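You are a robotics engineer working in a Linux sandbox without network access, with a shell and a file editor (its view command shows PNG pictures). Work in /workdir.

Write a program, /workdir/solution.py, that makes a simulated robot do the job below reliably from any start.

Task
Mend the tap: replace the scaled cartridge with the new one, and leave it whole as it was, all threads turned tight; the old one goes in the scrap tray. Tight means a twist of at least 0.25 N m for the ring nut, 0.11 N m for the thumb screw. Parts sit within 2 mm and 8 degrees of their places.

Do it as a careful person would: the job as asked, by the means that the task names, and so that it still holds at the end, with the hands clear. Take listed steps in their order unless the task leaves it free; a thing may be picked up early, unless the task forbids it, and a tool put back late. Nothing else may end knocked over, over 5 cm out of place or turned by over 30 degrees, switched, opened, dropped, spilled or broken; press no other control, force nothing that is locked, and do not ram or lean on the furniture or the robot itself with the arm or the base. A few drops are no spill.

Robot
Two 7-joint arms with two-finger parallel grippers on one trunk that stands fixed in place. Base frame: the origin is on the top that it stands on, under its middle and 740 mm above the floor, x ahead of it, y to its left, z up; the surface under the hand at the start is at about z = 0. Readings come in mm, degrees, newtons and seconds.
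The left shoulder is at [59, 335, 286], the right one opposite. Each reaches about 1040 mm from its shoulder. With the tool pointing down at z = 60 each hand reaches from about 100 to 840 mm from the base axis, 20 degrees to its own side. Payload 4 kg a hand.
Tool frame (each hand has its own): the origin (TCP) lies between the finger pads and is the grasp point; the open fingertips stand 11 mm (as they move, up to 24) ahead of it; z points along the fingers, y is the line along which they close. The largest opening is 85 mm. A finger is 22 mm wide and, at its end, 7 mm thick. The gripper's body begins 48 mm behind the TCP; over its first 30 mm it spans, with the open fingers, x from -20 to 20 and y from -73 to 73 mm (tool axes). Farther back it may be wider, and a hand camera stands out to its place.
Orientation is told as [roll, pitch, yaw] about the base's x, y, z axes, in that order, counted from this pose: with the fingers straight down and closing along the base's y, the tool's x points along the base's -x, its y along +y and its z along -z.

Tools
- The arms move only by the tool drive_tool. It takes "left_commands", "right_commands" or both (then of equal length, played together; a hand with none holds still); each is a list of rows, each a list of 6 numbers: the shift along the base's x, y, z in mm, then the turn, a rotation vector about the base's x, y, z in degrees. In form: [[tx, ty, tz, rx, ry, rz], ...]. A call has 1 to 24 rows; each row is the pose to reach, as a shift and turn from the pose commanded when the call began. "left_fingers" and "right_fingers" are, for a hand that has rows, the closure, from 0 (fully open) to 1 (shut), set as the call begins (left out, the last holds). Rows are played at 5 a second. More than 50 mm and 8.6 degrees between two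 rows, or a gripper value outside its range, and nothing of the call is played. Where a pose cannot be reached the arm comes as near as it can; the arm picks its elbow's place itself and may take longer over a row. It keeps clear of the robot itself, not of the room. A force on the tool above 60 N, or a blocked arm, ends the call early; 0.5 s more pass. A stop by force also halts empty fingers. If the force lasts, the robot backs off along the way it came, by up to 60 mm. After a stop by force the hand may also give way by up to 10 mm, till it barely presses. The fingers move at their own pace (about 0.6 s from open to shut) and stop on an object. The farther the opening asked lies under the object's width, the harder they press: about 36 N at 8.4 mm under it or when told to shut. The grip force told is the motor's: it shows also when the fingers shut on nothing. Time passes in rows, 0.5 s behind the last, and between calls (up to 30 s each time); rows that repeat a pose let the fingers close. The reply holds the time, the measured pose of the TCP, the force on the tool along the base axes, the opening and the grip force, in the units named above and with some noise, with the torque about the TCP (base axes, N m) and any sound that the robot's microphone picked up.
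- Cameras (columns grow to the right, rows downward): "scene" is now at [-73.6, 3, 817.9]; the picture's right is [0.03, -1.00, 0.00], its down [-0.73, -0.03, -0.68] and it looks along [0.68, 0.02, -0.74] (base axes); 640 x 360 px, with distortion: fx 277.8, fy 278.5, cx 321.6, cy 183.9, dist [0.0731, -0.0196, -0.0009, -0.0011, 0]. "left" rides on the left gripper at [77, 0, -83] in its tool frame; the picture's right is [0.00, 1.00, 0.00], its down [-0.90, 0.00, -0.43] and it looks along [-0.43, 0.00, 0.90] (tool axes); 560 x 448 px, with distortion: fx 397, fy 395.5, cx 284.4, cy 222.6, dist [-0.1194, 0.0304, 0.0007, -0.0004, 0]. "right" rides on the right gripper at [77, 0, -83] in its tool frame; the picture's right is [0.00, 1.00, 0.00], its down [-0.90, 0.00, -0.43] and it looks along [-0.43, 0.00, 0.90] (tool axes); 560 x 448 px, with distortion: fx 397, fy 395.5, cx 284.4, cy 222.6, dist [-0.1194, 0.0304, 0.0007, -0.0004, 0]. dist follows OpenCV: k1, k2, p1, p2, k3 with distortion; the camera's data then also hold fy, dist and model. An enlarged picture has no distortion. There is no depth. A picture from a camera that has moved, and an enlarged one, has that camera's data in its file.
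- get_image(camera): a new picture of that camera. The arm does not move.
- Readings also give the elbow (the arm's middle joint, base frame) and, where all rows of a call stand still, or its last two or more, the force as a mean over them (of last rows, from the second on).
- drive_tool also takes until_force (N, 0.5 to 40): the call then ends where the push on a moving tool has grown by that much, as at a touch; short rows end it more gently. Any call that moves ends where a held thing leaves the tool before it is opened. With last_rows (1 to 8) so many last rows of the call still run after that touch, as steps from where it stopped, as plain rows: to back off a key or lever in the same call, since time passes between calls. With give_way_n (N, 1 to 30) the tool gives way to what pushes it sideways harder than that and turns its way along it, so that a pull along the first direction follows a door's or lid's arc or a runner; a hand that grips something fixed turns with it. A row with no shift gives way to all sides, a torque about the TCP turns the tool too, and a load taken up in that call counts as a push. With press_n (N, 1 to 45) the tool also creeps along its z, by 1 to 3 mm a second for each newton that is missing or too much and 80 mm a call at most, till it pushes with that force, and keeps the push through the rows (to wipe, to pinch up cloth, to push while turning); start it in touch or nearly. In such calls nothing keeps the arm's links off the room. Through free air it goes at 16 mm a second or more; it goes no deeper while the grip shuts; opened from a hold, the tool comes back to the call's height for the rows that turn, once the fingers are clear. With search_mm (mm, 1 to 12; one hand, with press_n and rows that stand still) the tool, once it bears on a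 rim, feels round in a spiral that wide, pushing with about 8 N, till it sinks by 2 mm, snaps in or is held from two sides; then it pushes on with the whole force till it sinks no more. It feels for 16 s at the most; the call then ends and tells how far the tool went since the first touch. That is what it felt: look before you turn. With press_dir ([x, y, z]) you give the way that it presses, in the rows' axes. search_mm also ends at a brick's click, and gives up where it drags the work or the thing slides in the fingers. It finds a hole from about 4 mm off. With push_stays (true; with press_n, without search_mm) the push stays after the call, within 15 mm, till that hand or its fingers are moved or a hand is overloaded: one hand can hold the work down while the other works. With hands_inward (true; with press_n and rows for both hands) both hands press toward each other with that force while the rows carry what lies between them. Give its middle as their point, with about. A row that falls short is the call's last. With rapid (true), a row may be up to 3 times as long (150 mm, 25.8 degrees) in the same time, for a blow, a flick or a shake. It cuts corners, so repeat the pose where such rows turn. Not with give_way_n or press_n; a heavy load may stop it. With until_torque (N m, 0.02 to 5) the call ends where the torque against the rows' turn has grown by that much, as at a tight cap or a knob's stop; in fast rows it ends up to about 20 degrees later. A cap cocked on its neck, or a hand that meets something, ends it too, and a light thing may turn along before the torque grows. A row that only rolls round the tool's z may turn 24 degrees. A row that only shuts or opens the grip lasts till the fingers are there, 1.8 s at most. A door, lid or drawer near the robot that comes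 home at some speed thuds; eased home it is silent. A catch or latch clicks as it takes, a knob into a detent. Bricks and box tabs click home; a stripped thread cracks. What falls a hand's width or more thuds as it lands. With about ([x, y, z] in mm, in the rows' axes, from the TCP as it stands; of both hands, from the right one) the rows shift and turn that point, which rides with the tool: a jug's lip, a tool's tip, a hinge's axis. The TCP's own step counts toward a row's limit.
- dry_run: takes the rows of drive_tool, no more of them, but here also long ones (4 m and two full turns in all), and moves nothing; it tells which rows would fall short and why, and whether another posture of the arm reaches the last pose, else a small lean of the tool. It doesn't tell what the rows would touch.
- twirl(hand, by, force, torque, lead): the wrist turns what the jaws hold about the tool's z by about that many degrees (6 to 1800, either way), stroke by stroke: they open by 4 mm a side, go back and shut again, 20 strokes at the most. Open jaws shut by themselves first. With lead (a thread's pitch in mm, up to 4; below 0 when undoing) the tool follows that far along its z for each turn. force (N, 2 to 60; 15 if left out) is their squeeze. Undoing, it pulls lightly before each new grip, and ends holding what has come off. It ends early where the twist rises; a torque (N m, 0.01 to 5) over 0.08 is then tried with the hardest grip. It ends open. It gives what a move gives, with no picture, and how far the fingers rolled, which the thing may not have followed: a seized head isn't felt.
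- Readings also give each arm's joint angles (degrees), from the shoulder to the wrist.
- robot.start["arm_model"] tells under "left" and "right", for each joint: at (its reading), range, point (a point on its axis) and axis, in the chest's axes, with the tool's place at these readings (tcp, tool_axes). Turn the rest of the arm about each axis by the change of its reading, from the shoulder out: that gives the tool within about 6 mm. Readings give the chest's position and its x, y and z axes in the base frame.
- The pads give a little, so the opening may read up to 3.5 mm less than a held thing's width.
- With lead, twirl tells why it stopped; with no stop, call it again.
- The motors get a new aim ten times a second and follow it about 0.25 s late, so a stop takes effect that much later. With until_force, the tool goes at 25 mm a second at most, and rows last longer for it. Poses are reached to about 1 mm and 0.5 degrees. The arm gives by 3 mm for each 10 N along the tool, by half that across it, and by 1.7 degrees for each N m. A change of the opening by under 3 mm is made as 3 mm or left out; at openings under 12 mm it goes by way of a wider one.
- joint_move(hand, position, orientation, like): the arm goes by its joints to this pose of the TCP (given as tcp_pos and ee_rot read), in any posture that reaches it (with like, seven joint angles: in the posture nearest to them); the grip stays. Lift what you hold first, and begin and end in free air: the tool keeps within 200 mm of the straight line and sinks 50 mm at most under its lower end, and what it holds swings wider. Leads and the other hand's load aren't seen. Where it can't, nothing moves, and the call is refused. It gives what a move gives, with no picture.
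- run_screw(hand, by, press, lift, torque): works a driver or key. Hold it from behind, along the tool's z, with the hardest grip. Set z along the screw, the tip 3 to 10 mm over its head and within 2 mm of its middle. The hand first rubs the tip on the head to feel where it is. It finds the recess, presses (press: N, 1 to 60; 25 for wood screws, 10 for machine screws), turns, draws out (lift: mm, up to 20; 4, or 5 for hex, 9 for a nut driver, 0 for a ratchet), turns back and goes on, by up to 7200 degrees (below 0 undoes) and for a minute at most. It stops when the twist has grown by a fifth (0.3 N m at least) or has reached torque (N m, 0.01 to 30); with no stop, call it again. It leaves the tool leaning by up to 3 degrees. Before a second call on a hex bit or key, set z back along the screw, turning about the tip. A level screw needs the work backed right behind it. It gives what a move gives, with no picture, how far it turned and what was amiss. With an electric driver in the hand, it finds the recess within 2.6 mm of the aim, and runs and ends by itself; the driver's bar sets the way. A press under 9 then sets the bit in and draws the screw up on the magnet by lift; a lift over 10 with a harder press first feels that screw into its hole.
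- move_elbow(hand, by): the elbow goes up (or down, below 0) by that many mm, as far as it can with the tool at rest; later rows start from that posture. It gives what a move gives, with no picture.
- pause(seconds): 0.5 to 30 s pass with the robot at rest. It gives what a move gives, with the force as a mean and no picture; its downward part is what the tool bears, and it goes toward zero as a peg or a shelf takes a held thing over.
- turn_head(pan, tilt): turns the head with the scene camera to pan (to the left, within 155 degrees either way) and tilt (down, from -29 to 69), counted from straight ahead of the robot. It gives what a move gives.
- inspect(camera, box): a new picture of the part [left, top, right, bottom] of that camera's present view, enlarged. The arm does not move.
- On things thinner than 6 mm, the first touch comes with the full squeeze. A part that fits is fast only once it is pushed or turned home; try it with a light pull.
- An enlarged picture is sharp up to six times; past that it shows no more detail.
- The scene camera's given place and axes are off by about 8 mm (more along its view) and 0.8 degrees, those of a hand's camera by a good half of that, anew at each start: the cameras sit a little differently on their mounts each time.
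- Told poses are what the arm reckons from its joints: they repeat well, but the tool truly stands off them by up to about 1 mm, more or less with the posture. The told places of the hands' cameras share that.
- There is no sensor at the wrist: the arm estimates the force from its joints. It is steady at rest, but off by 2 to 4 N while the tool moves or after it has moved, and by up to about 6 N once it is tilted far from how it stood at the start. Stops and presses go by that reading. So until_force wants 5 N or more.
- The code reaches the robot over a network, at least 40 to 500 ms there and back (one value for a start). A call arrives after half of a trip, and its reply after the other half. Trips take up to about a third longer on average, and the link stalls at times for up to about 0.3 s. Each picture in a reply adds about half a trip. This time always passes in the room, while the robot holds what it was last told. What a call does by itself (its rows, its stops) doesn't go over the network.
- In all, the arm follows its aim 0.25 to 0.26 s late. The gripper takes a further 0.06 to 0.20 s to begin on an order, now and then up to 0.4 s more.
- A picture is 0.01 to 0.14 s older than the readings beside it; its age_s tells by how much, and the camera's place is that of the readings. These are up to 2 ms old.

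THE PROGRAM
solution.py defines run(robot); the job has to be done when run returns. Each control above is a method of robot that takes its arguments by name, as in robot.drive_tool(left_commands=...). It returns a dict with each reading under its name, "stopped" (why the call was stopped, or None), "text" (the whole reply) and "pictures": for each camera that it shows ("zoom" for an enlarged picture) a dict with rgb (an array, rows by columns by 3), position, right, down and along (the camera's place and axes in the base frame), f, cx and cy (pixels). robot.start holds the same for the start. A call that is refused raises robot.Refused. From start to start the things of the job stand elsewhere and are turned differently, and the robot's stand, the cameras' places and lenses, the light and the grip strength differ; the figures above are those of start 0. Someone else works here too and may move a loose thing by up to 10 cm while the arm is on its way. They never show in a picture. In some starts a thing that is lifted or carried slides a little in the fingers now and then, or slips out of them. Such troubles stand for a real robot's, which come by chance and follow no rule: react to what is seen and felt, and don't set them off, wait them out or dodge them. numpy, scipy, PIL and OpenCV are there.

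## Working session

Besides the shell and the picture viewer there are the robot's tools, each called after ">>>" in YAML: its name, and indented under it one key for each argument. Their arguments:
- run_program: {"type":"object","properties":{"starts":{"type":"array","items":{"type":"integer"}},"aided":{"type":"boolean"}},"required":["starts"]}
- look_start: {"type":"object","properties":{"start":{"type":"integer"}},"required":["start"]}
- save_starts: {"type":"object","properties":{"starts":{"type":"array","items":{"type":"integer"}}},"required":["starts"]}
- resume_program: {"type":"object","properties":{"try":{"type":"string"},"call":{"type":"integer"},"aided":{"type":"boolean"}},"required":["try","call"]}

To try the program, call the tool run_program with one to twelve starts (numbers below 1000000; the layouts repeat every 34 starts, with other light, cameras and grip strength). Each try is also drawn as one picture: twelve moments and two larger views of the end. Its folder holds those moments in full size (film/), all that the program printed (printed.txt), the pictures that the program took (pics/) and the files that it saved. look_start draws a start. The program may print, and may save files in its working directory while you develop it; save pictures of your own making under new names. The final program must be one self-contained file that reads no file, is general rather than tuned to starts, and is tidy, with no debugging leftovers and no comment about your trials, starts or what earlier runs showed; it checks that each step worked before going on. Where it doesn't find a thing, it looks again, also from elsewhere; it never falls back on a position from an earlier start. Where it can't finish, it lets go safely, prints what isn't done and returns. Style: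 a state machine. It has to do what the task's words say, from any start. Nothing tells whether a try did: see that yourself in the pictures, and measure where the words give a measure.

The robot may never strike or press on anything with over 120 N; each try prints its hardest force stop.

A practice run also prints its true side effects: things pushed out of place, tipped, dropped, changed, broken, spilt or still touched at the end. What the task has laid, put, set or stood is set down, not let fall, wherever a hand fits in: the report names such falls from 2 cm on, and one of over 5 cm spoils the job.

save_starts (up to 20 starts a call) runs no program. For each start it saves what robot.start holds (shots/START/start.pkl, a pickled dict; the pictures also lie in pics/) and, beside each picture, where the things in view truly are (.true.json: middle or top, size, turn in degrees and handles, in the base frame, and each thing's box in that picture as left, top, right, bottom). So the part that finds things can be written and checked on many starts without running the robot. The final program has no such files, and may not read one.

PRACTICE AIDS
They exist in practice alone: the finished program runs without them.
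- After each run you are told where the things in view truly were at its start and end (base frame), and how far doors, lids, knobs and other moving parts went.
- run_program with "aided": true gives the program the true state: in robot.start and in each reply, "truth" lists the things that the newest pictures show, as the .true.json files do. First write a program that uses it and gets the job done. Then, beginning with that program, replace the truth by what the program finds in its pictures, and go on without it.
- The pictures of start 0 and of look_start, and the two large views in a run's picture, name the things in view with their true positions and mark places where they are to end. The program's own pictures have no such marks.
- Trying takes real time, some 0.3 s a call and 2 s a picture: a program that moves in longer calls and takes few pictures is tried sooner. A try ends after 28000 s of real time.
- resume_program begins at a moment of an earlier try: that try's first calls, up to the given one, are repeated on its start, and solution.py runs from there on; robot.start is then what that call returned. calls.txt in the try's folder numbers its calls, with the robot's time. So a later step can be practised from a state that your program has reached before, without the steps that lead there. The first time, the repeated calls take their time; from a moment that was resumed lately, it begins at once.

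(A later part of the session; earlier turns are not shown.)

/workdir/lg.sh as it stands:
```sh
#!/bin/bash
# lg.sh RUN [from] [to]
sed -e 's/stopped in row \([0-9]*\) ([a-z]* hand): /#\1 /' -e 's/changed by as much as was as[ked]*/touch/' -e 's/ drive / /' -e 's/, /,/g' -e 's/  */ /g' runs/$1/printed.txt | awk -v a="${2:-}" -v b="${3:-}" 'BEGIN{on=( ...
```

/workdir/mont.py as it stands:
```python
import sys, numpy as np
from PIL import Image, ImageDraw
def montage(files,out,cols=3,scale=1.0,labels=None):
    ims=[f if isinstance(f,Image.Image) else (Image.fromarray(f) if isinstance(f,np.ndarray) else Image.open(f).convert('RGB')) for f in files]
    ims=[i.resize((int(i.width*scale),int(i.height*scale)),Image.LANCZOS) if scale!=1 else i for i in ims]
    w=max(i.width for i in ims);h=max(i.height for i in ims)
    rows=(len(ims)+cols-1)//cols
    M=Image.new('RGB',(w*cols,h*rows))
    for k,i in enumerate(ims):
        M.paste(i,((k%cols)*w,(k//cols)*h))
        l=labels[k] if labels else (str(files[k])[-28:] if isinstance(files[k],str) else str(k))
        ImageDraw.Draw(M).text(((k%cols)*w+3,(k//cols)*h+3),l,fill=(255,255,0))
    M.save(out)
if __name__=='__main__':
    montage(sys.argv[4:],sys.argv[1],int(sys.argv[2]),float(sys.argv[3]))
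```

```bash
cd /workdir && cat src/e_bench.py src/f_hand.py
```

```text
# ---------------------------------------------------------------- the bench

CELL, CLUTTER_TOP = 4., 28.
TAP_BOXES = [(-55, 55, -85, 85, 0, BLOCK_TOP), (-25, 25, -25, 25, 0, 160), (0, 114, -14, 14, 0, 95)]


def box_distance(points, box):
    beyond = np.maximum(np.subtract(box[::2], points), points - box[1::2])
    return np.linalg.norm(np.clip(beyond, 0, None), axis=-1) + np.minimum(beyond.max(-1), 0)


class Bench:
    """Where the things stand and how much room they leave."""

    def __init__(self, robot):
        self.robot = robot
        self.mount = np.zeros(6)
        self.tap = self.tray = self.leaflet = None
        self.parts = {}
        self.cells = level_grid(np.array([500., 0., 0.]), 760, CELL)
        self.bare = np.zeros(self.cells.shape[:2], bool)
        self.clearing = None

    def view(self, reply):
        view = View(reply['pictures']['scene'], mount=self.mount)
        view.balance(level_grid(np.array([380., 0., 0.]), 300, 10))
        return view

    def look(self):
        return self.view(self.robot.get_image(camera='scene'))

    def find_tap(self, view):
        """Note the tap's place, if the picture shows it."""
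        grid = level_grid(np.array([480., 0., BLOCK_TOP]), 480, CELL)
        middle, wood = densest(is_wood(view.colours(grid)), grid, 130)
        pose, merit = search(view, TAP, [Pose(at(middle, 0), turn('z', yaw)) for yaw in range(0, 360, 5)], 36, 3)
        if wood > .3 and merit > .17:
            self.tap = pose
        return self.tap is not None

    def correct(self, view, tap):
        """Take the tap's true pose, and turn the scene camera so that it sees the tap there."""
        seen, true = (pose(BLOCK_TOP * UP) - view.position for pose in (self.tap, tap))
        self.mount[3:] += np.degrees(np.cross(seen, true) / (seen @ true))
        self.tap = tap
        view.remount(self.mount)

    def find_tray(self, view, screens=()):
        """Note the tray's place, if the picture shows it."""
        grid = level_grid(at(self.tap.origin, TRAY_RIM), 500, CELL)
        middle, red = densest(is_red(view.colours(grid)), grid, 100)
        if red < .3:
            return False
        inner = level_grid(UP * TRAY_RIM, 1, .25).reshape(-1, 3) * [58, 43, 1]
        poses = [Pose(at(middle, self.tap.z), turn('z', yaw)) for yaw in range(0, 180, 5)]
        pose, merit = search(view, TRAY, poses, 42, 3, screens,
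                             lambda pose, shifts: is_red(view.colours(pose(inner) + shifts)).mean(1) ** 2)
        if merit > .1:
            self.tray = pose
        return merit > .1

    def survey(self, view):
        """Add the bench that the picture shows bare to the map, and fit the leaflet's foot behind the tap."""
        self.bare |= cv2.medianBlur(is_bench(view.colours(self.cells)).astype(np.uint8), 3) > 0
        self.clearing = CELL * cv2.distanceTransform(self.bare.astype(np.uint8), cv2.DIST_L2, 5)
        strip = level_grid(np.zeros(3), 1, .05) * [20, 180, 0]

        def step(foot):
            return np.mean((self.free(foot(strip)) > 0) * np.where(strip[..., 0] > 0, 1, -1.5))

        feet = [self.tap @ Pose([-behind, 0, 0], turn('z', yaw)) for behind in range(132, 300, 4) for yaw in range(-20, 21, 2)]
        foot = max(feet, key=step)
        self.leaflet = Pose(foot.origin, foot.axes @ turn('y', -25))

    def free(self, points):
        """How far the bare bench reaches round the points."""
        index = np.clip(np.rint((points - self.cells[0, 0]) / CELL).astype(int), 0, len(self.cells) - 1)
        return self.clearing[index[..., 0], index[..., 1]]

    def screens(self, but=None):
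        """What may hide a part."""
        return [OPEN_TAP.screen(self.tap)] + [part.shape.screen(pose) for part, pose in self.parts.items() if part is not but]

    def solids(self, but):
        solids = [(self.tap, box) for box in TAP_BOXES] + [(self.leaflet, (-150, 0, -300, 300, 0, 300))]
        return solids + [(pose, part.shape.bounds) for part, pose in self.parts.items() if part is not but]

    def room(self, points, but=None):
        """The distance from each point to the nearest thing."""
        clutter = np.hypot(self.free(points), np.clip(points[..., 2] - CLUTTER_TOP, 0, None))
        return np.min([clutter] + [box_distance(pose.local(points), box) for pose, box in self.solids(but)], 0)
# ---------------------------------------------------------------- handling

TRANSIT, HOVER, MARGIN = 236., 46., 24.


class Handling:
    """The skills that the job is made of."""

    def __init__(self, robot):
        self.robot, self.bench = robot, Bench(robot)
        self.arm = None
        self.part = self.held = None  # what the fingers hold, and its pose in the tool's frame

    def over_tap(self, z):
        return self.bench.tap(z * UP)

    def seats(self, part):
        first = 90 if part.shape is CARTRIDGE else 0
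        return [(self.bench.tap @ Pose(part.seat * UP)).spun(first + yaw) for yaw in np.arange(0, 360, part.period)]

    def cost(self, pose, part):
        """How awkward or cramped it is to handle the part with the tool at this pose."""
        if apart(pose.origin, self.bench.tap.origin) < 25:
            return self.arm.effort(pose)
        room = self.bench.room(pose(hand_points(part.width + MARGIN, part.width)), part).min()
        return self.arm.effort(pose) + max(0, 12 - room) ** 2 / 4

    def plan(self, part, pose, goals, leans=(0,), pull=False):
        """The grasp that suits the part where it stands and at the best of the goals."""
        def near_cost(grasp):
            hand = pose @ grasp
            return self.cost(hand, part) + pull * max(0, apart(self.arm.extension(hand), 0) - 520) / 5

        def cost(grasp):
            return near_cost(grasp) + min(self.arm.effort(goal @ grasp) for goal in goals)

        yaws = (0, 180) if part is HANDLE else range(0, 360, 10)
        grasps = sorted((part.grasp(yaw, lean) for yaw in yaws for lean in leans), key=near_cost)
        return min(grasps[:160], key=cost)

    def travel(self, goal, opening=None):
        """Go to the goal by way of a height that clears everything."""
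        arm = self.arm
        if arm.aim.z < TRANSIT - 4:
            arm.go(Pose(at(arm.aim.origin, TRANSIT), arm.aim.axes))
        arm.go(Pose(at(goal.origin, max(TRANSIT, goal.z)), goal.axes), opening=opening)
        if abs(arm.aim.z - goal.z) > 2:
            arm.go(goal)
        if self.part and not arm.grips(self.part.width):
            raise Dropped

    def viewpoint(self, point, but=None):
        """An easy pose from which the hand's camera sees the point."""
        def cost(pose, back):
            camera = pose(CAMERA.origin)
            ray = np.linspace(at(point, 25), camera, 40)
            hidden = any(screen(ray).any() for screen in self.bench.screens(but))
            return self.arm.effort(pose) + 10 * hidden + abs(back - 35) / 30

        options = [(tool(at(point - back * unit(yaw), TRANSIT), yaw), back)
                   for yaw in range(0, 360, 15) for back in (-30, 35, 90, 150)]
        return min(options, key=lambda option: cost(*option))[0]

    def sight(self, part, guess, half=10., turned=False):
        """The part's pose near the guess from an enlarged picture, or None."""
        arm = self.arm
        view = arm.zoom(guess(part.middle), 90 if part is HANDLE and turned else 62 if part is HANDLE else 45)
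        screens = [arm.screen(), *self.bench.screens(part)]
        pose, _ = locate(view, part, guess, half, screens)
        if turned and part.marked:
            pose = orient(view, part, pose, screens)
        pose, share = refine(view, part.shape, pose, [2, 2, 0, 0, 0, 3 * part.marked], screens)
        if turned and part is NEW and pin_marks(view, pose, screens) < 0:
            pose = pose.spun(90)
        return pose if share > .4 and part.colour(view.colours(pose(part.skin))).mean() > .2 else None

    def find(self, part):
        """Look for the part where it was last seen, and then farther round."""
        arm, bench = self.arm, self.bench
        last = bench.parts.get(part, bench.tap)
        places = [last] + [last.shifted(far * unit(way)) for far in (130, 300) for way in range(0, 360, 60)]
        for place in places:
            if apart(place.origin, arm.shoulder) > 800 or place.origin[0] < 0:
                continue
            self.travel(self.viewpoint(place.origin, part), 85)
            guess, merit = locate(arm.look(), part, Pose(at(place.origin, bench.tap.z), place.axes), 144,
                                  [arm.screen(), *bench.screens(part)])
            if merit > .15 and apart(guess.origin, place.origin) > 40:
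                self.travel(self.viewpoint(guess.origin, part))
            pose = merit > .15 and self.sight(part, guess, turned=True)
            if pose:
                bench.parts[part] = pose
                return pose
        raise Stuck(f'the {part.name} is nowhere to be seen')

    def close_on(self, part, pose):
        """Shut the fingers on the part at this pose; tells whether they hold it."""
        arm = self.arm
        held = arm.pose.inverse() @ pose
        arm.grip(0)
        if not arm.grips(part.width):
            arm.grip(min(85, part.width + MARGIN))
            return False
        self.part, self.held = part, held.shifted([0, -held(part.grip_from * UP)[1], 0])
        self.bench.parts.pop(part, None)
        return True

    def let_go(self):
        self.arm.drive([self.arm.pose] * 5, min(85, self.arm.opening + MARGIN))
        self.part = self.held = None

    def measure(self):
        """Fit the held part in the picture: it may have slid or pivoted between the fingers."""
        arm, part = self.arm, self.part
        hand, screens, pivot = arm.pose, [arm.screen()], (part.grip_from + 6) * UP
        expected = hand @ self.held
        view = arm.zoom(expected(part.middle), 45)
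        slack = [1.5, .3, 1.5, .3, 3, 2 * part.marked]
        pose, share = refine(view, part.shape, expected, slack, screens, hand.axes, pivot)
        slid = [expected.nudged(np.array([x, 0, z, 0, tilt, 0]), hand.axes, pivot)
                for x in (-6, 0, 6) for z in range(-8, 13, 2) for tilt in range(-16, 17, 4)]
        other, _ = search(view, part.shape, slid, 3, 1, screens)
        other, other_share = refine(view, part.shape, other, slack, screens, hand.axes, pivot)
        if other_share > share + .08:
            pose, share = other, other_share
        if share > .35:
            self.held = hand.inverse() @ pose
        return share

    def hand_for(self, goal):
        """The tool's pose that brings the held part to the goal."""
        hand = goal @ self.held.inverse()
        hand = tool(hand.origin, *attitude(hand))
        return hand.shifted(goal.origin - hand(self.held.origin))

    def bring(self, goal, height):
        """Carry the held part to so high over the goal, checking on the way how it sits in the fingers."""
        hand = self.hand_for(goal)
        self.travel(Pose(at(hand.origin, TRANSIT), hand.axes))
        self.measure()
        hand = self.hand_for(goal)
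        self.arm.go(hand.shifted(height * UP), 25)
        return hand

    def feel(self, top, opening, force=8.):
        """Press on the tap with the fingertips; tells how far over this height they bear."""
        arm = self.arm
        hand = tool(self.over_tap(top + fingertip(opening)), self.work_yaw())
        if apart(arm.aim.origin, hand.origin) > 3 or abs(attitude(arm.aim)[1]) > 3:
            self.travel(hand.shifted(12 * UP))
        else:
            arm.go(Pose(hand(-12 * UP), arm.aim.axes))
            hand = Pose(hand.origin, arm.aim.axes)
        arm.grip(opening)
        arm.lower(hand, 5, 1.5, 5)
        if force > 8:
            arm.press(force)
        arm.press(8, 4)
        height = arm.pose.z - hand.z
        arm.go(hand.shifted(12 * UP))
        return height

    def work_yaw(self):
        """The easier of the two yaws that keep the fingers off the lever."""
        easy = self.arm.easy_yaw(self.bench.tap.origin)
        return easy + wrap(self.bench.tap.yaw - easy, 180)
```

```bash
cd /workdir && cat src/g_job.py dbg.py
```

```text
# ---------------------------------------------------------------- the job

STROKE, TRIES = 138., 5
PLAN = [('survey',), ('calibrate',),
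        ('unscrew', SCREW_THREAD), ('take_off', HANDLE), ('park', HANDLE),
        ('take_off', DOME), ('park', DOME),
        ('unscrew', NUT_THREAD), ('take_off', NUT), ('park', NUT),
        ('take_off', OLD), ('scrap', OLD),
        ('fetch', NEW), ('put_on', NEW), ('push_home', NEW),
        ('fetch', NUT), ('put_on', NUT), ('tighten', NUT_THREAD),
        ('fetch', DOME), ('put_on', DOME), ('push_home', DOME),
        ('fetch', HANDLE), ('put_on', HANDLE), ('tighten', SCREW_THREAD),
        ('check',), ('done',)]


def label(state):
    return ' the '.join([state[0].replace('_', ' '), *(thing.name for thing in state[1:])])


class Job(Handling):
    """The state machine. A state is a method's name with its thing; it returns the next state, if not the plan's."""

    def __init__(self, robot):
        super().__init__(robot)
        self.step = 0  # the place in the plan
        self.scene = self.stem = None

    def run(self):
        state, visits = PLAN[0], Counter()
        try:
            while state != ('done',):
                visits[state] += 1
                if visits[state] > TRIES:
                    raise Stuck(f'{TRIES} attempts to {label(state)} failed')
                state = self.advance(state)
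            print('The tap is mended.')
        except (Stuck, self.robot.Refused) as reason:
            print(f'Stopped: {reason}. Not done:', '; '.join(map(label, PLAN[self.step:-1])))
        self.withdraw()

    def advance(self, state):
        if state in PLAN:
            self.step = PLAN.index(state)
        try:
            return getattr(self, state[0])(*state[1:]) or PLAN[self.step + 1]
        except Dropped:
            return ('recover', self.part) if self.part else state

    def survey(self):
        """Find the tap, choose the arm that faces its front and move the other one aside."""
        bench = self.bench
        self.scene = bench.view(self.robot.start)
        for pan in (0, 35, -35, None):
            if bench.find_tap(self.scene):
                break
            if pan is None:
                raise Stuck('the tap is nowhere to be seen')
            self.robot.turn_head(pan=pan, tilt=55)
            self.scene = bench.look()
        sides = ('left', 'right') if bench.tap([150, 0, 0])[1] > 0 else ('right', 'left')
        self.arm, idle = (Arm(self.robot, side) for side in sides)
        for arm in (idle, self.arm):
            if arm.aim.z < 330:
                arm.go(Pose(at(arm.aim.origin, 330), arm.aim.axes))
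        aside = idle.sign * max(330, idle.sign * bench.tap.origin[1] + 300)
        idle.go(Pose([300, aside, 420], idle.aim.axes))

    def calibrate(self):
        """Measure the tap and the mount of the hand's camera from several sides, and map the bench."""
        arm, bench = self.arm, self.bench
        tap, yaw, sights, views = bench.tap, self.work_yaw(), [], []
        arm.go(tool(self.over_tap(330), yaw), opening=85)
        arm.raise_elbow()
        easy = arm.easy_yaw(tap.origin)
        for swing, aside, z in ((yaw - easy, 0, 275), (yaw - easy, 70, 245), (yaw - easy, -70, 245), (100, 0, 240), (0, 0, 240), (-100, 0, 240)):
            hand = tool(tap(z * UP) + aside * unit(easy + swing + 90), easy + swing)
            arm.go(hand)
            view, screens = arm.look(), [arm.screen()]
            half, turns = (8, (0,)) if sights else (45, range(-10, 11, 2))
            seen, _ = search(view, TAP, [tap.spun(angle) for angle in turns], half, 2 if half > 8 else 1, screens)
            seen, share = refine(view, TAP_MARKS, seen, [3, 3, 3, 1, 1, 2], screens)
            views.append(view)
            if share > .4:
                tap = Pose(at(seen.origin, 0), turn('z', seen.yaw))
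                close = arm.zoom(seen(BLOCK_TOP * UP), 95)
                sights += [(view, seen), (close, refine(close, TAP_MARKS, seen, [1, 1, 1, .3, .3, .5], screens)[0])]
        if len(sights) < 8:
            return ('calibrate',)
        arm.mount, tap = adjust(sights, TAP_MARKS, tap)
        bench.correct(self.scene, tap)
        bench.survey(self.scene)
        level = self.feel(SCREW_TOP, SCREW_THREAD.feeler)
        if abs(level) > 4:
            return ('calibrate',)
        bench.tap, arm.mount[2] = tap.shifted(level * UP), arm.mount[2] - level
        views[0].balance(bench.cells[bench.clearing > 15])
        arm.gains = views[0].gains
        for view in views:
            view.remount(arm.mount)
            view.gains = arm.gains
            bench.survey(view)
        bench.find_tray(self.scene)
        sightings = [locate(view, NEW, bench.tap, 312, bench.screens()) for view in views]
        guess, merit = max(sightings, key=lambda sighting: sighting[1])
        if merit > .15:
            bench.parts[NEW] = guess

    def strokes(self, thread, turns):
        """Turn the thread by hand, clockwise for turns below 0; the fingers stay shut after the last stroke."""
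        arm, centre, way = self.arm, self.over_tap(thread.grip_height), np.sign(turns)
        first = arm.easy_yaw(centre) - way * STROKE / 2
        arm.grip(thread.width + 12)
        for _ in range(int(np.ceil(abs(turns) * 360 / STROKE))):
            arm.roll(at(centre, arm.aim.z), wrap(first - attitude(arm.aim)[0]), thread.width + 12)
            if abs(arm.aim.z - centre[2]) > 2:
                arm.lower(tool(centre, first), 0, 4, 10)
            arm.roll(centre, way * STROKE, 0, sink=way < 0)
            if not arm.grips(thread.width):
                raise Stuck(f'the {thread.name} is not between the fingers')

    def unscrew(self, thread):
        """Turn the thread till a light pull lifts it, and leave it resting there."""
        arm, centre = self.arm, self.over_tap(thread.grip_height)
        if apart(arm.aim.origin, centre) > 3:
            self.travel(tool(centre + 30 * UP, self.work_yaw()), thread.width + 12)
        for turns in (thread.turns + .15, .7, .7, 1.5):
            self.strokes(thread, turns)
            rest = arm.aim
            stop = arm.move(rest.shifted(6 * UP), 1.5, until_force=8)
            arm.lower(rest, 2, 1, 5)
            if not stop:
                arm.grip(thread.width + MARGIN)
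                return
        raise Stuck(f'the {thread.name} does not come free')

    def take_off(self, part):
        arm, bench = self.arm, self.bench
        seat = self.seats(part)[0]
        if part is OLD and bench.tray:
            goals = [bench.tray.shifted(TRAY_FLOOR * UP).spun(yaw) for yaw in range(0, 360, 15)]
        else:
            goals = [seat]
        hand = seat @ self.plan(part, seat, goals, range(-15, 41, 5) if part.feeler else (0,), pull=part.feeler > 0)
        opening = part.width + MARGIN
        if apart(arm.aim.origin, seat.origin) < 3 and arm.opening > 30:
            arm.go(Pose(at(arm.aim.origin, 215), arm.aim.axes))
            arm.go(Pose(at(hand.origin, 215), hand.axes), opening=opening)
        else:
            self.travel(hand.shifted(HOVER * UP), opening)
        if arm.lower(hand, 0, 5, 10) > 2 or not self.close_on(part, seat):
            return ('take_off', part)
        while arm.pose.z < hand.z + (part.rests + 8):
            before = arm.pose.z
            stop = arm.move(Pose(at(hand.origin, before + 12), hand.axes), 1.5, until_force=40 if part.feeler else 12)
            if arm.pose.z < before + 1.5 or stop and not part.feeler:
                arm.go(Pose(at(hand.origin, arm.pose.z), hand.axes))
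                self.let_go()
                return {HANDLE: ('unscrew', SCREW_THREAD), NUT: ('unscrew', NUT_THREAD)}.get(part, ('take_off', part))
        arm.go(hand.shifted((part.entry + 6) * UP), 8)

    def parking(self, part):
        """A pose on the bare bench near the tap that leaves room for the fingers."""
        bench = self.bench
        spots = level_grid(bench.tap.origin, 360, 15).reshape(-1, 3)
        reach, front = apart(spots, self.arm.shoulder), bench.tap([100, 0, 0])
        spots = spots[(reach > 290) & (reach < 640) & (bench.room(spots + 5 * UP) > part.width / 2 + 58)]
        options = [Pose(spot, turn('z', bench.tap.yaw + yaw))
                   for spot in spots[np.argsort(apart(spots, front))[:40]] for yaw in range(0, 360, 30)]
        if not options:
            raise Stuck('there is no free place on the bench')
        carried = self.arm.pose @ self.held

        def cost(pose):
            room = bench.room(pose(part.shape.edges[::4, :3])).min()
            return (self.cost(self.hand_for(pose), part) + max(0, 55 - room) / 2 +
                    apart(pose.origin, front) / 40 + abs(wrap(pose.yaw - carried.yaw)) / 60)
        return min(options, key=cost)

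    def park(self, part):
        """Stand the part on the bench."""
        place = self.parking(part)
        hand = self.bring(place, 16)
        if self.arm.lower(hand, 12) > 7:
            return ('park', part)
        self.let_go()
        self.bench.parts[part] = place
        self.arm.go(hand.shifted(HOVER * UP))
        pose = self.sight(part, place)
        if not pose:
            return ('recover', part)
        self.bench.parts[part] = pose

    def scrap(self, part):
        """Set the old cartridge down in the tray."""
        arm, bench = self.arm, self.bench
        if not bench.find_tray(bench.look()) and not bench.tray:
            raise Stuck('the scrap tray is nowhere to be seen')

        def best_place():
            places = [bench.tray @ Pose([x, y, TRAY_FLOOR], turn('z', yaw))
                      for x in (-20, 0, 20) for y in (-10, 0, 10) for yaw in range(0, 360, 10)]
            return min(places, key=lambda place: arm.effort(self.hand_for(place)) + apart(place.origin, bench.tray.origin) / 10)

        hand = self.hand_for(best_place())
        self.travel(Pose(at(hand.origin, TRANSIT), hand.axes))
        bench.find_tray(arm.look(), [arm.screen(), part.shape.screen(arm.pose @ self.held)])
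        place = best_place()
        hand = self.bring(place, TRAY_RIM + 8)
        if arm.lower(hand, 12) > 10:
            return ('scrap', part)
        self.let_go()
        arm.go(hand.shifted(70 * UP - 30 * hand.axes[:, 2]))
        if not self.sight(part, place):
            print('not seen in tray')

    def fetch(self, part):
        arm = self.arm
        pose = self.find(part)
        grasp = self.plan(part, pose, self.seats(part), (0,) if part is HANDLE else range(-30, 31, 5))
        self.travel((pose @ grasp).shifted(HOVER * UP), part.width + MARGIN)
        pose = self.sight(part, pose)
        if not pose:
            return ('fetch', part)
        hand = pose @ grasp
        arm.go(hand.shifted((part.height - part.grip_from + 6) * UP))
        if arm.lower(hand, 0, 4, 7) > 2:
            return ('fetch', part)
        last = self.sight(part, pose, 4)
        if not last or apart(last.origin, pose.origin) > 3 or not self.close_on(part, last):
            return ('fetch', part)
        arm.go(hand.shifted(HOVER * UP), 10)

    def put_on(self, part):
        """Lower the part onto its seat; where it bears on a rim, feel for the way in."""
        arm = self.arm
        seats = [self.stem] if part is HANDLE and self.stem else self.seats(part)
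        hand = self.bring(min(seats, key=lambda seat: self.cost(self.hand_for(seat), part)), part.entry)
        if arm.lower(hand, 3) > part.rests:
            arm.press(8, search_mm=3)
        if arm.pose.z - hand.z > part.rests:
            arm.go(Pose(at(arm.aim.origin, hand.z + part.entry), hand.axes), 5)
            return ('put_on', part)
        if part is NEW:
            for force in (25, 40):
                arm.press(force, 8)
        self.let_go()

    def push_home(self, part):
        for force in (22, 34, 45):
            if self.feel(part.seat + part.height, part.feeler, force) < .9:
                break
        else:
            raise Stuck(f'the {part.name} does not go home')
        if part is DOME:
            self.find_stem()

    def find_stem(self):
        """The handle's seat follows the stem, which has a little play."""
        arm, seat = self.arm, self.seats(HANDLE)[0]
        foot = seat.shifted((NEW.seat - HANDLE.seat) * UP)
        arm.go(tool(self.over_tap(215), self.work_yaw()), opening=60)
        view = arm.zoom(foot(NEW.height * UP), 20)
        pose, _ = search(view, STEM, [foot.spun(yaw) for yaw in range(-8, 9, 2)], 2, .25)
        pose, share = refine(view, STEM, pose, [1, 1, 0, 0, 0, 3])
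        if share > .5:
            self.stem = Pose(at(pose.origin, seat.z), pose.axes)

    def tighten(self, thread):
        arm = self.arm
        loose = self.feel(thread.top, thread.feeler)
        self.strokes(thread, -np.clip(loose / thread.pitch, 0, thread.turns) - 1)
        centre = self.over_tap(thread.grip_height)
        arm.roll(centre, STROKE * .8, thread.width + 12)
        reply = arm.call('twirl', by=120, force=36, lead=0, torque=thread.tight)
        tight = 'rose to the torque' in (reply['stopped'] or '')
        arm.grip(thread.width + 12)
        if abs(self.feel(thread.top, thread.feeler)) > .9 or not tight:
            return ('tighten', thread)

    def check(self):
        arm, seat = self.arm, self.seats(HANDLE)[0]
        arm.go(tool(self.over_tap(TRANSIT), self.work_yaw()), opening=85)
        pose = self.sight(HANDLE, seat, 3, turned=True)
        if not pose:
            raise Stuck('the handle is not seen on the tap')

    def recover(self, part):
        self.part = self.held = None
        raise Stuck(f'the {part.name} was dropped')

    def withdraw(self):
        arm = self.arm
        if arm:
            arm.go(Pose(at(arm.aim.origin, max(arm.aim.z, 280)), arm.aim.axes))


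def run(robot):
    Job(robot).run()
# ---- development logging
import pickle as _pk, time as _tm
class _D: n=0; state=''; job=None; truth={}
def _r(v,k=1): return np.round(np.array(v,float),k).tolist()
def _p(p): return f'{_r(p.origin)} y{p.yaw:.1f} t{p.tilt:.1f}' if p else None
_NAMES={'handle':'mixer handle'}
def _tr(name):
    t=_D.truth.get(_NAMES.get(name,name))
    if not t: return None
    c=np.array(t['centre'],float)
    if name=='handle': c=c-33.5*unit(t['yaw']-90)
    return f"{_r(c)} y{t['yaw']} t{t['tilt']}"
class _Spy:
    def __init__(s,robot): s._r=robot
    def __getattr__(s,k):
        a=getattr(s._r,k)
        if k in('start','Refused') or not callable(a): return a
        def f(**kw):
            o=a(**kw); j=_D.job; arm=j.arm
            if o.get('pictures'):
                _D.truth={t['name']:t for t in o.get('truth',[])}; _D.n+=1
                if arm and DUMP:
                    pic=list(o['pictures'].values())[0]; pp=lambda p:p and (p.origin,p.axes)
                    _pk.dump(dict(pic=pic,cam=kw.get('camera'),kind=k,truth=_D.truth,hand=pp(arm.pose),width=arm.opening,mount=arm.mount.copy(),gains=arm.gains,tap=pp(j.bench.tap),state=_D.state,held=pp(j.held),part=j.part and j.part.name,parts={p.name:pp(q) for p,q in j.bench.parts.items() if p}),open(f'd{_D.n:03d}.pkl','wb'))
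            t=o.get('text',''); st=o.get('stopped') or ''
            if arm and f'{arm.side}_tcp_pos' in o and (st or 'heard' in t or 'out of reach' in t or 'press_n' in kw or VERBOSE):
                g=lambda n:o[f'{arm.side}_{n}']
                print(f"      [{o['clock']:.0f}] {k[:5]} {kw.get('press_n','')} p{g('tcp_pos')} r{g('ee_rot')} F{g('wrist_force')} w{g('grip_width')}",st.replace('the force on the tool ','')[:60],('heard'+t.split('heard')[1][:14]) if 'heard' in t else '','OUT OF REACH' if 'out of reach' in t else '')
            return o
        return f
def _wrap(cls,name,after):
    old=getattr(cls,name)
    def new(s,*a,**k):
        o=old(s,*a,**k); after(s,o,*a,**k); return o
    setattr(cls,name,new)
_adv=Job.advance
def _advance(s,state):
    _D.state=label(state); a=s.arm
    print(f"== {_D.state}", f"t{a.reply['clock']:.0f} j{_r(a.read('joint angles'),0)}" if a else '')
    return _adv(s,state)
Job.advance=_advance
_last={}
_ref=refine
def refine(*a,**k):
    o=_ref(*a,**k); _last.setdefault('s',[]).append(round(float(o[1]),2)); return o
_pm=pin_marks
def pin_marks(*a):
    o=_pm(*a); print('    marks',round(float(o),2)); return o
_lo=locate
def locate(view,part,guess,half,screens):
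    o=_lo(view,part,guess,half,screens)
    if half>30: print('    locate',part.name,_p(o[0]),round(o[1],2))
    return o
def _sh(): return _last.pop('s',None)
_wrap(Handling,'sight',lambda s,o,part,*a,**k:print('    sight',_p(o),_sh(),'true',_tr(part.name)))
_wrap(Handling,'measure',lambda s,o:print('    held',_r(s.held.origin,2),_r(Rotation.from_matrix(s.held.axes).as_euler('zyx',degrees=True)),'=>',_p(s.arm.pose@s.held),_sh(),'true',_tr(s.part.name)))
_wrap(Handling,'close_on',lambda s,o,*a:print('    close',o,s.arm.opening,s.arm.read('grasp_force'),_r(attitude(s.arm.pose)),o and (_r(s.held.origin,2),_r(Rotation.from_matrix(s.held.axes).as_euler('zyx',degrees=True)))))
_wrap(Handling,'feel',lambda s,o,*a:print('    feel',a,round(o,2)))
_wrap(Job,'calibrate',lambda s,o:print('    cal',_p(s.bench.tap),_r(s.arm.mount,2),_sh(),'gains',_r(s.arm.gains,2),'tray',_p(s.bench.tray),'new',_p(s.bench.parts.get(NEW))))
_wrap(Job,'find_stem',lambda s,o:print('    stem',_p(s.stem),_sh(),'true',_tr('new cartridge')))
_wrap(Bench,'find_tray',lambda s,o,*a:print('    tray',o,_p(s.tray),'true',_D.truth.get('scrap',{}).get('top')))
VERBOSE=False; DUMP=True
def run(robot):
    _D.job=j=Job(_Spy(robot)); j.run()
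    if 'truth' in robot.start:
        j.arm.call('pause',seconds=1); j.arm.look(); t=dict(_D.truth); j.bench.look(); _D.truth={**t,**_D.truth}
        print('END',{k:_tr(k) for k,v in _D.truth.items() if 'centre' in v and 'yaw' in v and 'tilt' in v})
```

```bash
cd /workdir && cat t0.py t5.py c1.py; cat t4.py; ls runs | tail -30
```

```text
from core import *
import pickle,glob,json
from mont import montage
def load(f): return pickle.load(open(f,'rb'))
def recs(run,pat=''): return [(f,load(f)) for f in sorted(glob.glob(f'runs/{run}/d*{pat}*.pkl'))]
def start(s):
    d=pickle.load(open(f'shots/{s}/start.pkl','rb')); T={}
    for f in glob.glob(f'shots/{s}/pics/*.true.json'):
        for t in json.load(open(f))['things']: T[t['name']]=t
    return d,T
def tappose(T):
    t=T.get('dome cover') or T['thumb screw']; return Pose(at(t['centre'],0),turn('z',T['mixer handle']['yaw']-90))
def draw(view,shape,pose,screens=(),im=None,col=(0,255,0),k=1):
    im=cv2.resize(view.rgb,None,fx=k,fy=k,interpolation=cv2.INTER_CUBIC) if im is None else im
    _,px,_=shape.trace(view,pose,screens)
    for u in px: cv2.circle(im,tuple(int(v) for v in np.round(((u+.5)*k-.5)*16)),10,col,-1,cv2.LINE_AA,4)
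    return im
from t0 import *
import sys,time
np.set_printoptions(suppress=True,linewidth=200)
PARTS={p.name:p for p in (HANDLE,DOME,NUT,OLD,NEW)}
def P(x): return x and Pose(*x)
def HV(pic,pos,mount=np.zeros(6),gains=np.ones(3)):
    hand=Pose(pos,np.array([pic[n] for n in('right','down','along')]).T@CAMERA.axes.T)
    return View(dict(pic,position=hand(CAMERA.origin)),hand,mount,gains)
def V(r,mount=None,gains=None): return HV(r['pic'],r['hand'][0],r['mount'] if mount is None else mount,r['gains'] if gains is None else gains)
def screen(hand,opening):
    class A: pose=hand
    A.opening=opening; return Arm.screen(A)
from t5 import *
def pads(g):
    d0,yb,yo,tip,bot,far=g; E=[]
    for s in(-1,1):
        a,b,c=s*(42.5+d0),s*(42.5+yb),s*(42.5+yo)
        e=[line((11,s*44,7),(11,s*44,-25),1.5),line((11,s*50,7),(11,s*50,-25),1.5),line((11,s*44,9),(11,s*49.5,9),.7),line((-11,s*42.5,6),(-11,s*42.5,-15),1.5),line((5,s*42.5,11),(-5,s*42.5,11),1.5)]
        e[0][:,1]=b; e[1][:,1]=c; e[2][:,2]=tip; e[3][:,1]=a; e[4][:,1]=a; e[4][:,2]=far; E+=e
    return np.vstack(E)
def marks(g):
    zs,rs,rb,zb,hx,hy,sx,sy,W,L,rh=g
    def c(r,z,x,y,r0,gap): e=circle(r0,z,0,0,gap); e[:,:2]=e[:,:2]*r/r0+[x,y]; return e
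    a=rectangle(55,85,36,5,8); a[:,0]*=W/55; a[:,1]*=L/85
    return np.vstack([a,c(rs,zs,0,0,7.9,1.2)]+[c(rb,zb,i*sx,j*sy,3.3,1.5) for i in(-1,1) for j in(-1,1)]+[c(rh,36,hx,j*hy,2.7,1.2) for j in(-1,1)])
def caldata(run):
    out=[]
    if run.startswith('017'):
        for f,r in recs(run,'_cal'):
            T=r['truth']; tap=tappose(load(f'runs/{run}/d001_scene.pkl')['truth']|T)
            out+=[(HV(r[k],r['pos']),k=='full') for k in('full','zoom')]
    else:
        for f,r in recs(run):
            if r['state']=='calibrate': out.append((V(r,np.zeros(6)),r['kind']=='get_image')); tap=P(r['tap'])
        tap=P(recs(run)[len(out)][1]['tap'])
    return out,tap
if __name__=='__main__':
    runs=sys.argv[1:]; D=[]; x0=[]
    for run in runs:
        views,tap=caldata(run); sights=[]
        for v,full in views:
            sc=[screen(v.hand,85)]
            seen,_=search(v,TAP,[tap],10,1,sc); seen,sh=refine(v,TAP_MARKS,seen,[3,3,3,1,1,2],sc); sights.append((v,seen))
        m,t=adjust(sights,TAP_MARKS,tap); D.append((views,t)); x0+=[*m,0,0,0]; print(run,m.round(2),t.origin.round(2),round(t.yaw,2))
    x=np.r_[[0,1.7,7.5,9.,-26,11],[181,7.9,3.3,37.3,12,58,42,72,55,85,2.7],x0]; n=17; g0=x[:n].copy()
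    for it,reach in enumerate((2,1.2,.8,.6,.5)):
        SP=Shape([pads(x[:6])]); SM=Shape([marks(x[6:n])],TAP_MARKS.cones,TAP_MARKS.boxes); M=[]
        for k,(views,tap) in enumerate(D):
            y=x[n+9*k:n+9*k+9]; t=tap.nudged(np.r_[y[6:8],0,0,0,y[8]])
            for v,full in views:
                v.remount(y[:6])
                for S,pose,w in [(SM,t,0)]+[(SP,v.hand,1)]*full:
                    if w and it==0: pose,_=search(v,S,[pose],3,.25); pose,_=refine(v,S,pose,[1,1,1,0,0,0])
                    m=pair_up(v,S,pose,.8 if w and it==0 else reach,[screen(v.hand,85)] if not w else []); idx=[np.argmin(np.linalg.norm(S.edges[:,:3]-q,axis=1)) for q in m[0]]; M.append((k,v,w,idx,m))
        def res(x):
            E=[marks(x[6:n])[:,:3],pads(x[:6])[:,:3]]; out=[(x[6]-181)*100,(x[15]-85)*100]
            for k,v,w,idx,m in M:
                y=x[n+9*k:n+9*k+9]; v.remount(y[:6]); p=v.hand if w else D[k][1].nudged(np.r_[y[6:8],0,0,0,y[8]])
                out.append(misses(v,p,(E[w][idx],*m[1:]),reach/1.5))
            return np.hstack(out)
        x=least_squares(res,x,max_nfev=8).x; print(x[:6].round(2),x[6:n].round(2))
    for k,run in enumerate(runs): print(run,x[n+9*k:n+9*k+9].round(2))
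    pickle.dump({r:(x[n+9*k:n+9*k+6],(lambda p:(p.origin,p.axes))(D[k][1].nudged(np.r_[x[n+9*k+6:n+9*k+8],0,0,0,x[n+9*k+8]]))) for k,r in enumerate(runs)},open('my/mounts.pkl','wb'))
    ims=[draw(v,Shape([pads(x[:6])]),v.hand,k=2)[380:] for views,t in D for v,f in views[:1]]
    montage(ims,'my/m.png',2,.85)
from t0 import *
import time,sys
class R:
    class Refused(Exception): pass
def setup(s):
    d,T=start(s); r=R(); r.start=d; j=Job(r); b=j.bench; v=b.view(d); tap=tappose(T)
    b.find_tap(v); b.correct(v,tap); b.survey(v); b.find_tray(v)
    j.arm=Arm(r,'left' if tap([150,0,0])[1]>0 else 'right')
    c=T['new cartridge']; b.parts[NEW]=Pose(at(c['centre'],0),turn('z',c['yaw']))
    return j,T
def show(j,h,part): return f'{np.round(h.origin).astype(int)} att {np.round(attitude(h)).astype(int)} tw {j.arm.twist(h):.0f} eff {j.arm.effort(h):.1f} cost {j.cost(h,part):.1f}'
if __name__=='__main__':
  for s in map(int,sys.argv[1:]):
    j,T=setup(s); b=j.bench; t=time.time()
    print(s,j.arm.side,j.arm.shoulder,'tray err',np.round(b.tray.origin-T['scrap']['top']))
    for part in (HANDLE,DOME,NUT,OLD):
        seat=j.seats(part)[0]
        goals=[b.tray.shifted(4*UP).spun(y) for y in range(0,360,15)] if part is OLD else [seat]
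        g=j.plan(part,seat,goals,range(-15,41,5) if part.feeler else (0,),pull=part.feeler>0); j.held=g.inverse(); j.part=part
        h=seat@g; j.arm.reply=dict(j.arm.reply); j.arm.reply[j.arm.side+'_tcp_pos']=h.origin; j.arm.reply[j.arm.side+'_ee_rot']=Rotation.from_matrix(h.axes@DOWN.T).as_euler('xyz',degrees=True)
        p=min(goals,key=lambda q:j.arm.effort(j.hand_for(q))) if part is OLD else j.parking(part)
        print('  off',part.name[:6],show(j,h,part),'->',np.round(b.tap.local(p.origin))[:2],show(j,j.hand_for(p),part))
        if part is not OLD: b.parts[part]=p
    for part in (NEW,NUT,DOME,HANDLE):
        p=b.parts[part]; g=j.plan(part,p,j.seats(part),(0,) if part is HANDLE else range(-30,31,5)); vp=j.viewpoint(p.origin,part)
        seat=min(j.seats(part),key=lambda q:j.cost(q@g,part))
        print('  on ',part.name[:6],show(j,p@g,part),'->',show(j,seat@g,part),'view',round(apart(vp.origin,p.origin)),round(j.arm.twist(vp))); b.parts.pop(part)
    print(round(time.time()-t,1))
002_start1
004_start30
005_start0
006_start0
007_start0
008_start0
009_start0
010_start0
011_start0
012_start0
013_start0
014_start0
015_start0
016_start2
017_start12
017_start2
017_start26
017_start3
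018_start12
019_start26
020_start26
021_start3
022_start0
022_start2
022_start26
023_start0
023_start2
023_start26
```

```bash
cd /workdir && ./lg.sh 023_start0 | head -230
```

```text
== survey 
== calibrate t0 j[31.0,5.0,-3.0,79.0,0.0,96.0,146.0]
 [38] p[600.8,29.5,205.2] r[0.1,0.1,-90.2] F[0.0,0.3,0.8] w5.2 #13 touch 
 [40] 8 p[600.8,29.4,205.1] r[0.3,0.2,-90.2] F[-1.6,-0.8,8.4] w5.2 
 feel (181.0,6) -0.13
 tray True [891.7,1.4,-0.1] y0.0 t0.0 true [890.0,0.0,4.0]
 locate new cartridge [532.7,-74.6,-0.1] y-90.1 t0.0 0.27
 locate new cartridge [532.7,-74.6,-0.1] y-90.1 t0.0 0.25
 locate new cartridge [532.7,-74.6,-0.1] y-90.1 t0.0 0.24
 locate new cartridge [532.7,-74.6,-0.1] y-90.1 t0.0 0.26
 locate new cartridge [528.7,-24.6,-0.1] y-90.1 t0.0 0.13
 locate new cartridge [532.7,-74.6,-0.1] y-90.1 t0.0 0.29
 cal [600.7,29.4,-0.1] y-90.1 t0.0 [-1.24,-5.84,5.75,-0.01,0.36,-0.04] [0.78,0.8,0.86,0.85,0.81,0.85,0.83,0.83,0.74,0.75,0.77,0.78] gains [0.95,1.0,0.98] tray [891.7,1.4,-0.1] y0.0 t0.0 new 
== unscrew the thumb screw t41 j[36.0,53.0,7.0,40.0,-6.0,87.0,59.0]
 [143] p[601.0,29.9,195.8] r[0.4,0.4,-77.3] F[-1.2,1.3,-0.7] w20.0 #9 touch 
 [145] p[600.2,30.8,192.8] r[-0.2,0.1,-77.3] F[-1.6,0.0,0.9] w20.0 #6 touch 
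== take off the handle t147 j[19.0,62.0,-56.0,42.0,47.0,92.0,51.0]
 close True 38.0 35.8 [-89.9,0.1] ([-0.11,0.01,25.73],[179.8,0.1,179.9])
== park the handle t157 j[19.0,60.0,-53.0,41.0,44.0,91.0,39.0]
 held [-2.05,-0.51,24.28] [179.5,3.7,179.6] => [659.4,-152.4,211.6] y-120.5 t3.9 [0.73,0.68] true [660.8,-150.0,221.0] y-30.0 t4
 [166] p[661.3,-150.3,27.6] r[0.0,3.6,-119.8] F[-2.4,0.4,0.4] w38.0 #9 touch 
 [168] p[660.8,-149.9,27.3] r[0.0,3.7,-119.5] F[-0.9,-1.2,-0.4] w38.0 #4 touch 
 sight [660.3,-149.5,-0.1] y-119.3 t0.0 [0.64] true [661.8,-148.0,13.0] y-30.0 t0
== take off the dome cover t171 j[-5.0,63.0,-50.0,64.0,45.0,67.0,19.0]
 close True 50.4 35.6 [-150.0,25.1] ([-6.35,0.01,27.1],[-120.0,25.2,179.9])
 [184] p[594.9,26.0,155.8] r[0.0,25.0,-150.0] F[-0.3,-0.6,-1.5] w50.4 heard: pop 
== park the dome cover t188 j[19.0,37.0,-26.0,84.0,29.0,40.0,-26.0]
 held [-7.34,-0.38,26.5] [-120.0,24.8,179.9] => [524.4,-180.7,209.4] y-90.1 t0.2 [0.81,0.81] true [525.0,-180.0,224.0] y0.0 t0
 [198] p[521.5,-183.8,27.4] r[0.1,25.0,-150.0] F[-0.1,-1.8,1.1] w50.4 #11 touch 
 sight [525.8,-181.1,-0.1] y-90.1 t0.0 [0.84] true [526.0,-181.0,15.0] y-1.0 t0
== unscrew the ring nut t202 j[2.0,34.0,-14.0,122.0,26.0,2.0,-8.0]
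 [283] p[601.1,29.7,146.8] r[-0.1,0.6,-77.0] F[-1.5,-0.5,0.2] w43.6 #9 touch 
== take off the ring nut t286 j[20.0,61.0,-43.0,48.0,37.0,81.0,52.0]
 close True 44.0 35.5 [-150.0,0.1] ([0.25,0.01,24.73],[-120.0,-0.3,179.9])
== park the ring nut t303 j[24.0,56.0,-32.0,41.0,27.0,88.0,-15.0]
 held [-1.3,-0.37,19.66] [-120.0,0.5,179.7] => [418.7,-121.5,215.7] y-90.1 t0.8 [0.22,0.89] true [420.0,-121.0,225.0] y163.0 t0
 [313] p[422.4,-120.1,22.3] r[0.0,0.5,-150.2] F[-1.2,0.4,3.9] w44.0 #9 touch 
 [314] p[422.3,-120.1,22.3] r[-0.1,0.5,-150.2] F[-1.2,0.3,0.9] w44.0 #3 touch 
 sight [421.8,-119.9,-0.1] y-90.1 t0.0 [0.77] true [423.0,-119.0,10.0] y163.0 t0
== take off the scaled cartridge t317 j[10.0,38.0,-30.0,110.0,30.0,38.0,-27.0]
 close True 20.8 35.4 [-139.9,35.2] ([-29.68,0.0,60.94],[-40.2,35.1,180.0])
== scrap the scaled cartridge t339 j[10.0,34.0,-32.0,96.0,35.0,22.0,-21.0]
 tray False [891.7,1.4,-0.1] y0.0 t0.0 true [890.0,0.0,4.0]
 tray True [892.7,-0.6,-0.1] y0.0 t0.0 true [890.0,0.0,4.0]
 held [-31.46,-0.82,62.32] [-41.0,34.7,-179.4] => [875.2,-6.9,166.0] y-20.2 t0.3 [0.9,0.9] true [876.0,-6.0,204.0] y-20.0 t1
 [354] p[884.6,-4.4,71.1] r[-0.2,34.7,-159.6] F[0.7,0.1,1.7] w20.8 #10 touch 
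 sight None [0.37] true [890.0,-8.0,39.0] y-20.0 t13
not seen in tray
== fetch the new cartridge t358 j[16.0,67.0,-27.0,32.0,31.0,50.0,-11.0]
 locate new cartridge [532.7,-74.6,-0.1] y-90.1 t0.0 0.27
 marks 0.92
 sight [532.4,-75.0,-0.1] y-53.8 t0.0 [0.75] true [532.0,-74.0,36.0] y127.0 t0
 sight [531.6,-74.6,-0.1] y-52.8 t0.0 [0.7] true [532.0,-74.0,36.0] y127.0 t0
 sight [531.0,-74.5,-0.1] y-52.4 t0.0 [0.66] true [532.0,-74.0,36.0] y127.0 t0
 close True 20.8 35.7 [-172.8,0.0] ([-0.87,-0.07,64.83],[-59.6,0.0,-179.9])
== put on the new cartridge t375 j[13.0,45.0,-26.0,83.0,22.0,58.0,-38.0]
 held [-2.21,-0.08,67.21] [-59.7,-1.1,179.8] => [599.5,28.0,168.6] y-0.3 t0.9 [0.7,0.71] true [601.0,31.0,206.0] y180.0 t0
 [384] p[601.8,32.1,184.0] r[0.1,-1.1,-120.2] F[-1.6,0.1,1.6] w20.8 #13 touch 
 [386] p[601.8,32.1,184.0] r[0.1,-1.1,-120.2] F[-1.3,0.3,1.6] w20.8 #4 touch 
 [388] 25 p[603.5,34.0,176.5] r[0.0,-0.4,-120.4] F[-5.9,-1.4,23.4] w20.8 
 [390] 40 p[603.5,34.1,175.8] r[0.1,0.0,-120.6] F[-10.8,-5.0,39.1] w20.8 
== push home the new cartridge t392 j[24.0,60.0,-34.0,43.0,29.0,85.0,14.0]
 [400] p[600.6,28.6,190.7] r[-0.1,-0.4,-90.5] F[-0.7,1.2,2.9] w10.4 #5 touch 
 [401] p[600.6,28.4,190.5] r[-0.1,-0.4,-90.3] F[-0.3,1.3,3.2] w10.4 #5 touch 
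 [403] 22 p[601.6,29.5,189.0] r[0.5,0.6,-89.8] F[-2.5,-3.3,21.1] w10.0 
 [404] 8 p[601.6,29.6,188.9] r[0.3,0.5,-89.8] F[0.3,-1.3,8.2] w10.0 
 feel (164,4,22) 0.78
== fetch the ring nut t405 j[23.0,58.0,-37.0,42.0,31.0,87.0,44.0]
 locate ring nut [423.8,-119.9,-0.1] y-90.1 t0.0 0.67
 sight [423.7,-119.8,-0.1] y-90.1 t0.0 [0.8] true [423.0,-119.0,10.0] y163.0 t0
 sight [422.1,-120.3,-0.1] y-90.1 t0.0 [0.78] true [423.0,-119.0,10.0] y163.0 t0
 sight [421.7,-120.4,-0.1] y-90.1 t0.0 [0.82] true [423.0,-119.0,10.0] y163.0 t0
 close True 44.0 35.4 [-150.0,-0.1] ([-0.46,-0.01,24.63],[-120.1,-0.1,-179.9])
== put on the ring nut t421 j[13.0,37.0,-24.0,110.0,23.0,39.0,-21.0]
 held [-0.28,-0.4,23.81] [-120.1,0.4,180.0] => [600.4,29.5,211.4] y-90.0 t0.5 [0.88,0.88] true [602.0,30.0,220.0] y163.0 t0
 [434] p[599.2,28.9,148.0] r[-0.1,0.3,-150.1] F[-3.4,-1.9,-0.2] w44.0 #11 touch 
 [435] p[599.2,28.9,148.0] r[-0.1,0.2,-150.1] F[-3.7,-2.3,-0.5] w44.0 #3 touch 
== tighten the ring nut t437 j[25.0,56.0,-25.0,49.0,21.0,77.0,-14.0]
 [442] p[602.0,29.3,166.3] r[0.1,0.5,-150.1] F[-2.0,-2.4,2.2] w28.1 #9 touch 
 [444] p[601.9,29.4,166.2] r[0.0,0.1,-150.1] F[-0.4,-0.9,1.6] w28.4 #4 touch 
 [445] 8 p[601.9,29.5,166.2] r[0.0,0.2,-150.1] F[-1.7,-2.1,7.7] w28.4 
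 feel (138,28) 4.57
 [546] twirl p[600.2,29.0,142.8] r[-0.1,0.1,-109.9] F[-0.8,-1.3,0.4] w65.2 the twist at the wrist rose to the torque asked for 
 [553] p[600.4,29.5,161.6] r[-0.1,0.1,-109.9] F[-1.7,-0.6,2.2] w28.4 #12 touch 
 [554] 8 p[600.4,29.5,161.6] r[0.0,0.2,-110.0] F[-3.1,-1.9,7.3] w28.4 
 feel (138,28) -0.03
== fetch the dome cover t556 j[23.0,57.0,-32.0,45.0,27.0,83.0,25.0]
 locate dome cover [525.8,-181.1,-0.1] y-90.1 t0.0 0.51
 sight [526.5,-181.0,-0.1] y-90.1 t0.0 [0.67] true [526.0,-181.0,15.0] y-1.0 t0
 sight [525.2,-181.1,-0.1] y-90.1 t0.0 [0.63] true [526.0,-181.0,15.0] y-1.0 t0
 sight [524.8,-181.0,-0.1] y-90.1 t0.0 [0.73] true [526.0,-181.0,15.0] y-1.0 t0
 close True 50.8 35.7 [-159.9,-0.0] ([-0.44,0.01,24.43],[-110.2,0.1,179.8])
== put on the dome cover t572 j[5.0,42.0,-21.0,96.0,20.0,46.0,-14.0]
 held [0.01,-0.33,23.59] [-110.2,0.2,179.9] => [601.5,29.9,211.9] y-90.1 t0.3 [0.74,0.74] true [603.0,30.0,226.0] y-1.0 t0
 [583] p[600.3,29.1,161.6] r[0.1,0.3,-159.9] F[-1.6,-0.6,0.5] w50.8 #4 touch 
 [585] p[600.5,29.1,161.1] r[0.1,0.4,-159.9] F[-0.7,0.4,0.6] w50.8 #4 touch 
 [588] 8 p[599.2,29.2,143.6] r[0.1,1.1,-159.9] F[-0.6,0.7,1.1] w50.8 #6 it sank and bears again,or i 
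== push home the dome cover t590 j[26.0,56.0,-22.0,51.0,19.0,75.0,-23.0]
 [596] p[601.1,29.3,171.4] r[0.0,1.1,-160.0] F[0.0,0.0,1.3] w24.8 #11 touch 
 [598] 22 p[601.6,29.8,170.1] r[-0.1,1.6,-160.0] F[-5.4,-3.2,21.4] w22.0 heard: snap 
 [600] 8 p[601.7,29.7,170.3] r[-0.1,1.4,-159.9] F[-1.2,-0.3,8.8] w21.6 
 [601] p[599.7,29.2,177.2] r[-0.2,0.7,-159.9] F[-0.3,0.9,0.7] w24.8 #2 the held thing left the tool; 
== push home the dome cover t601 j[26.0,54.0,-22.0,47.0,18.0,81.0,-22.0]
 [606] p[600.8,29.8,170.2] r[-0.2,0.7,-160.0] F[-1.5,0.0,1.2] w25.2 #11 touch 
 [608] 22 p[600.9,30.2,169.4] r[0.0,1.1,-160.1] F[-7.7,-4.3,21.8] w26.0 
 [609] 8 p[601.0,30.1,169.7] r[-0.2,0.9,-160.0] F[-3.3,-0.5,8.8] w25.2 
 feel (146,25,22) -0.17
 stem None [0.24] true [720.0,208.0,15.0] y121.0 t90
== fetch the handle t613 j[24.0,56.0,-32.0,40.0,27.0,89.0,46.0]
 locate handle [662.3,-147.5,-0.1] y-119.3 t0.0 0.44
 sight [662.2,-147.8,-0.1] y-120.4 t0.0 [0.57] true [661.8,-148.0,13.0] y-30.0 t0
 sight [660.5,-149.9,-0.1] y-119.4 t0.0 [0.63] true [661.8,-148.0,13.0] y-30.0 t0
 sight [660.3,-150.4,-0.1] y-119.4 t0.0 [0.72] true [661.8,-148.0,13.0] y-30.0 t0
 close True 38.0 35.9 [-119.3,0.0] ([-0.74,0.01,25.03],[-179.7,-0.1,179.8])
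== put on the handle t631 j[5.0,59.0,-28.0,61.0,26.0,66.0,29.0]
 held [0.12,-0.03,25.57] [179.2,-2.2,179.6] => [600.3,30.5,210.4] y-91.0 t2.1 [0.77,0.83] true [600.6,32.5,223.0] y-1.0 t0
== tighten the thumb screw t642 j[25.0,58.0,-32.0,42.0,28.0,86.0,45.0]
 [650] 8 p[600.9,29.6,189.4] r[0.0,-2.2,-89.4] F[-0.3,-0.6,0.3] w6.4 
 feel (181.0,6) -15.7
Stopped: the thumb screw is not between the fingers. Not done: tighten the thumb screw; check
END {'new cartridge': '[720.0,208.0,15.0] y121.0 t90','mixer handle': '[405.0,-65.0,13.0] y-42.0 t0','ring nut': '[600.0,30.0,128.0] y163.0 t0','dome cover': '[600.0,30.0,131.0] y1.0 t0','th
```

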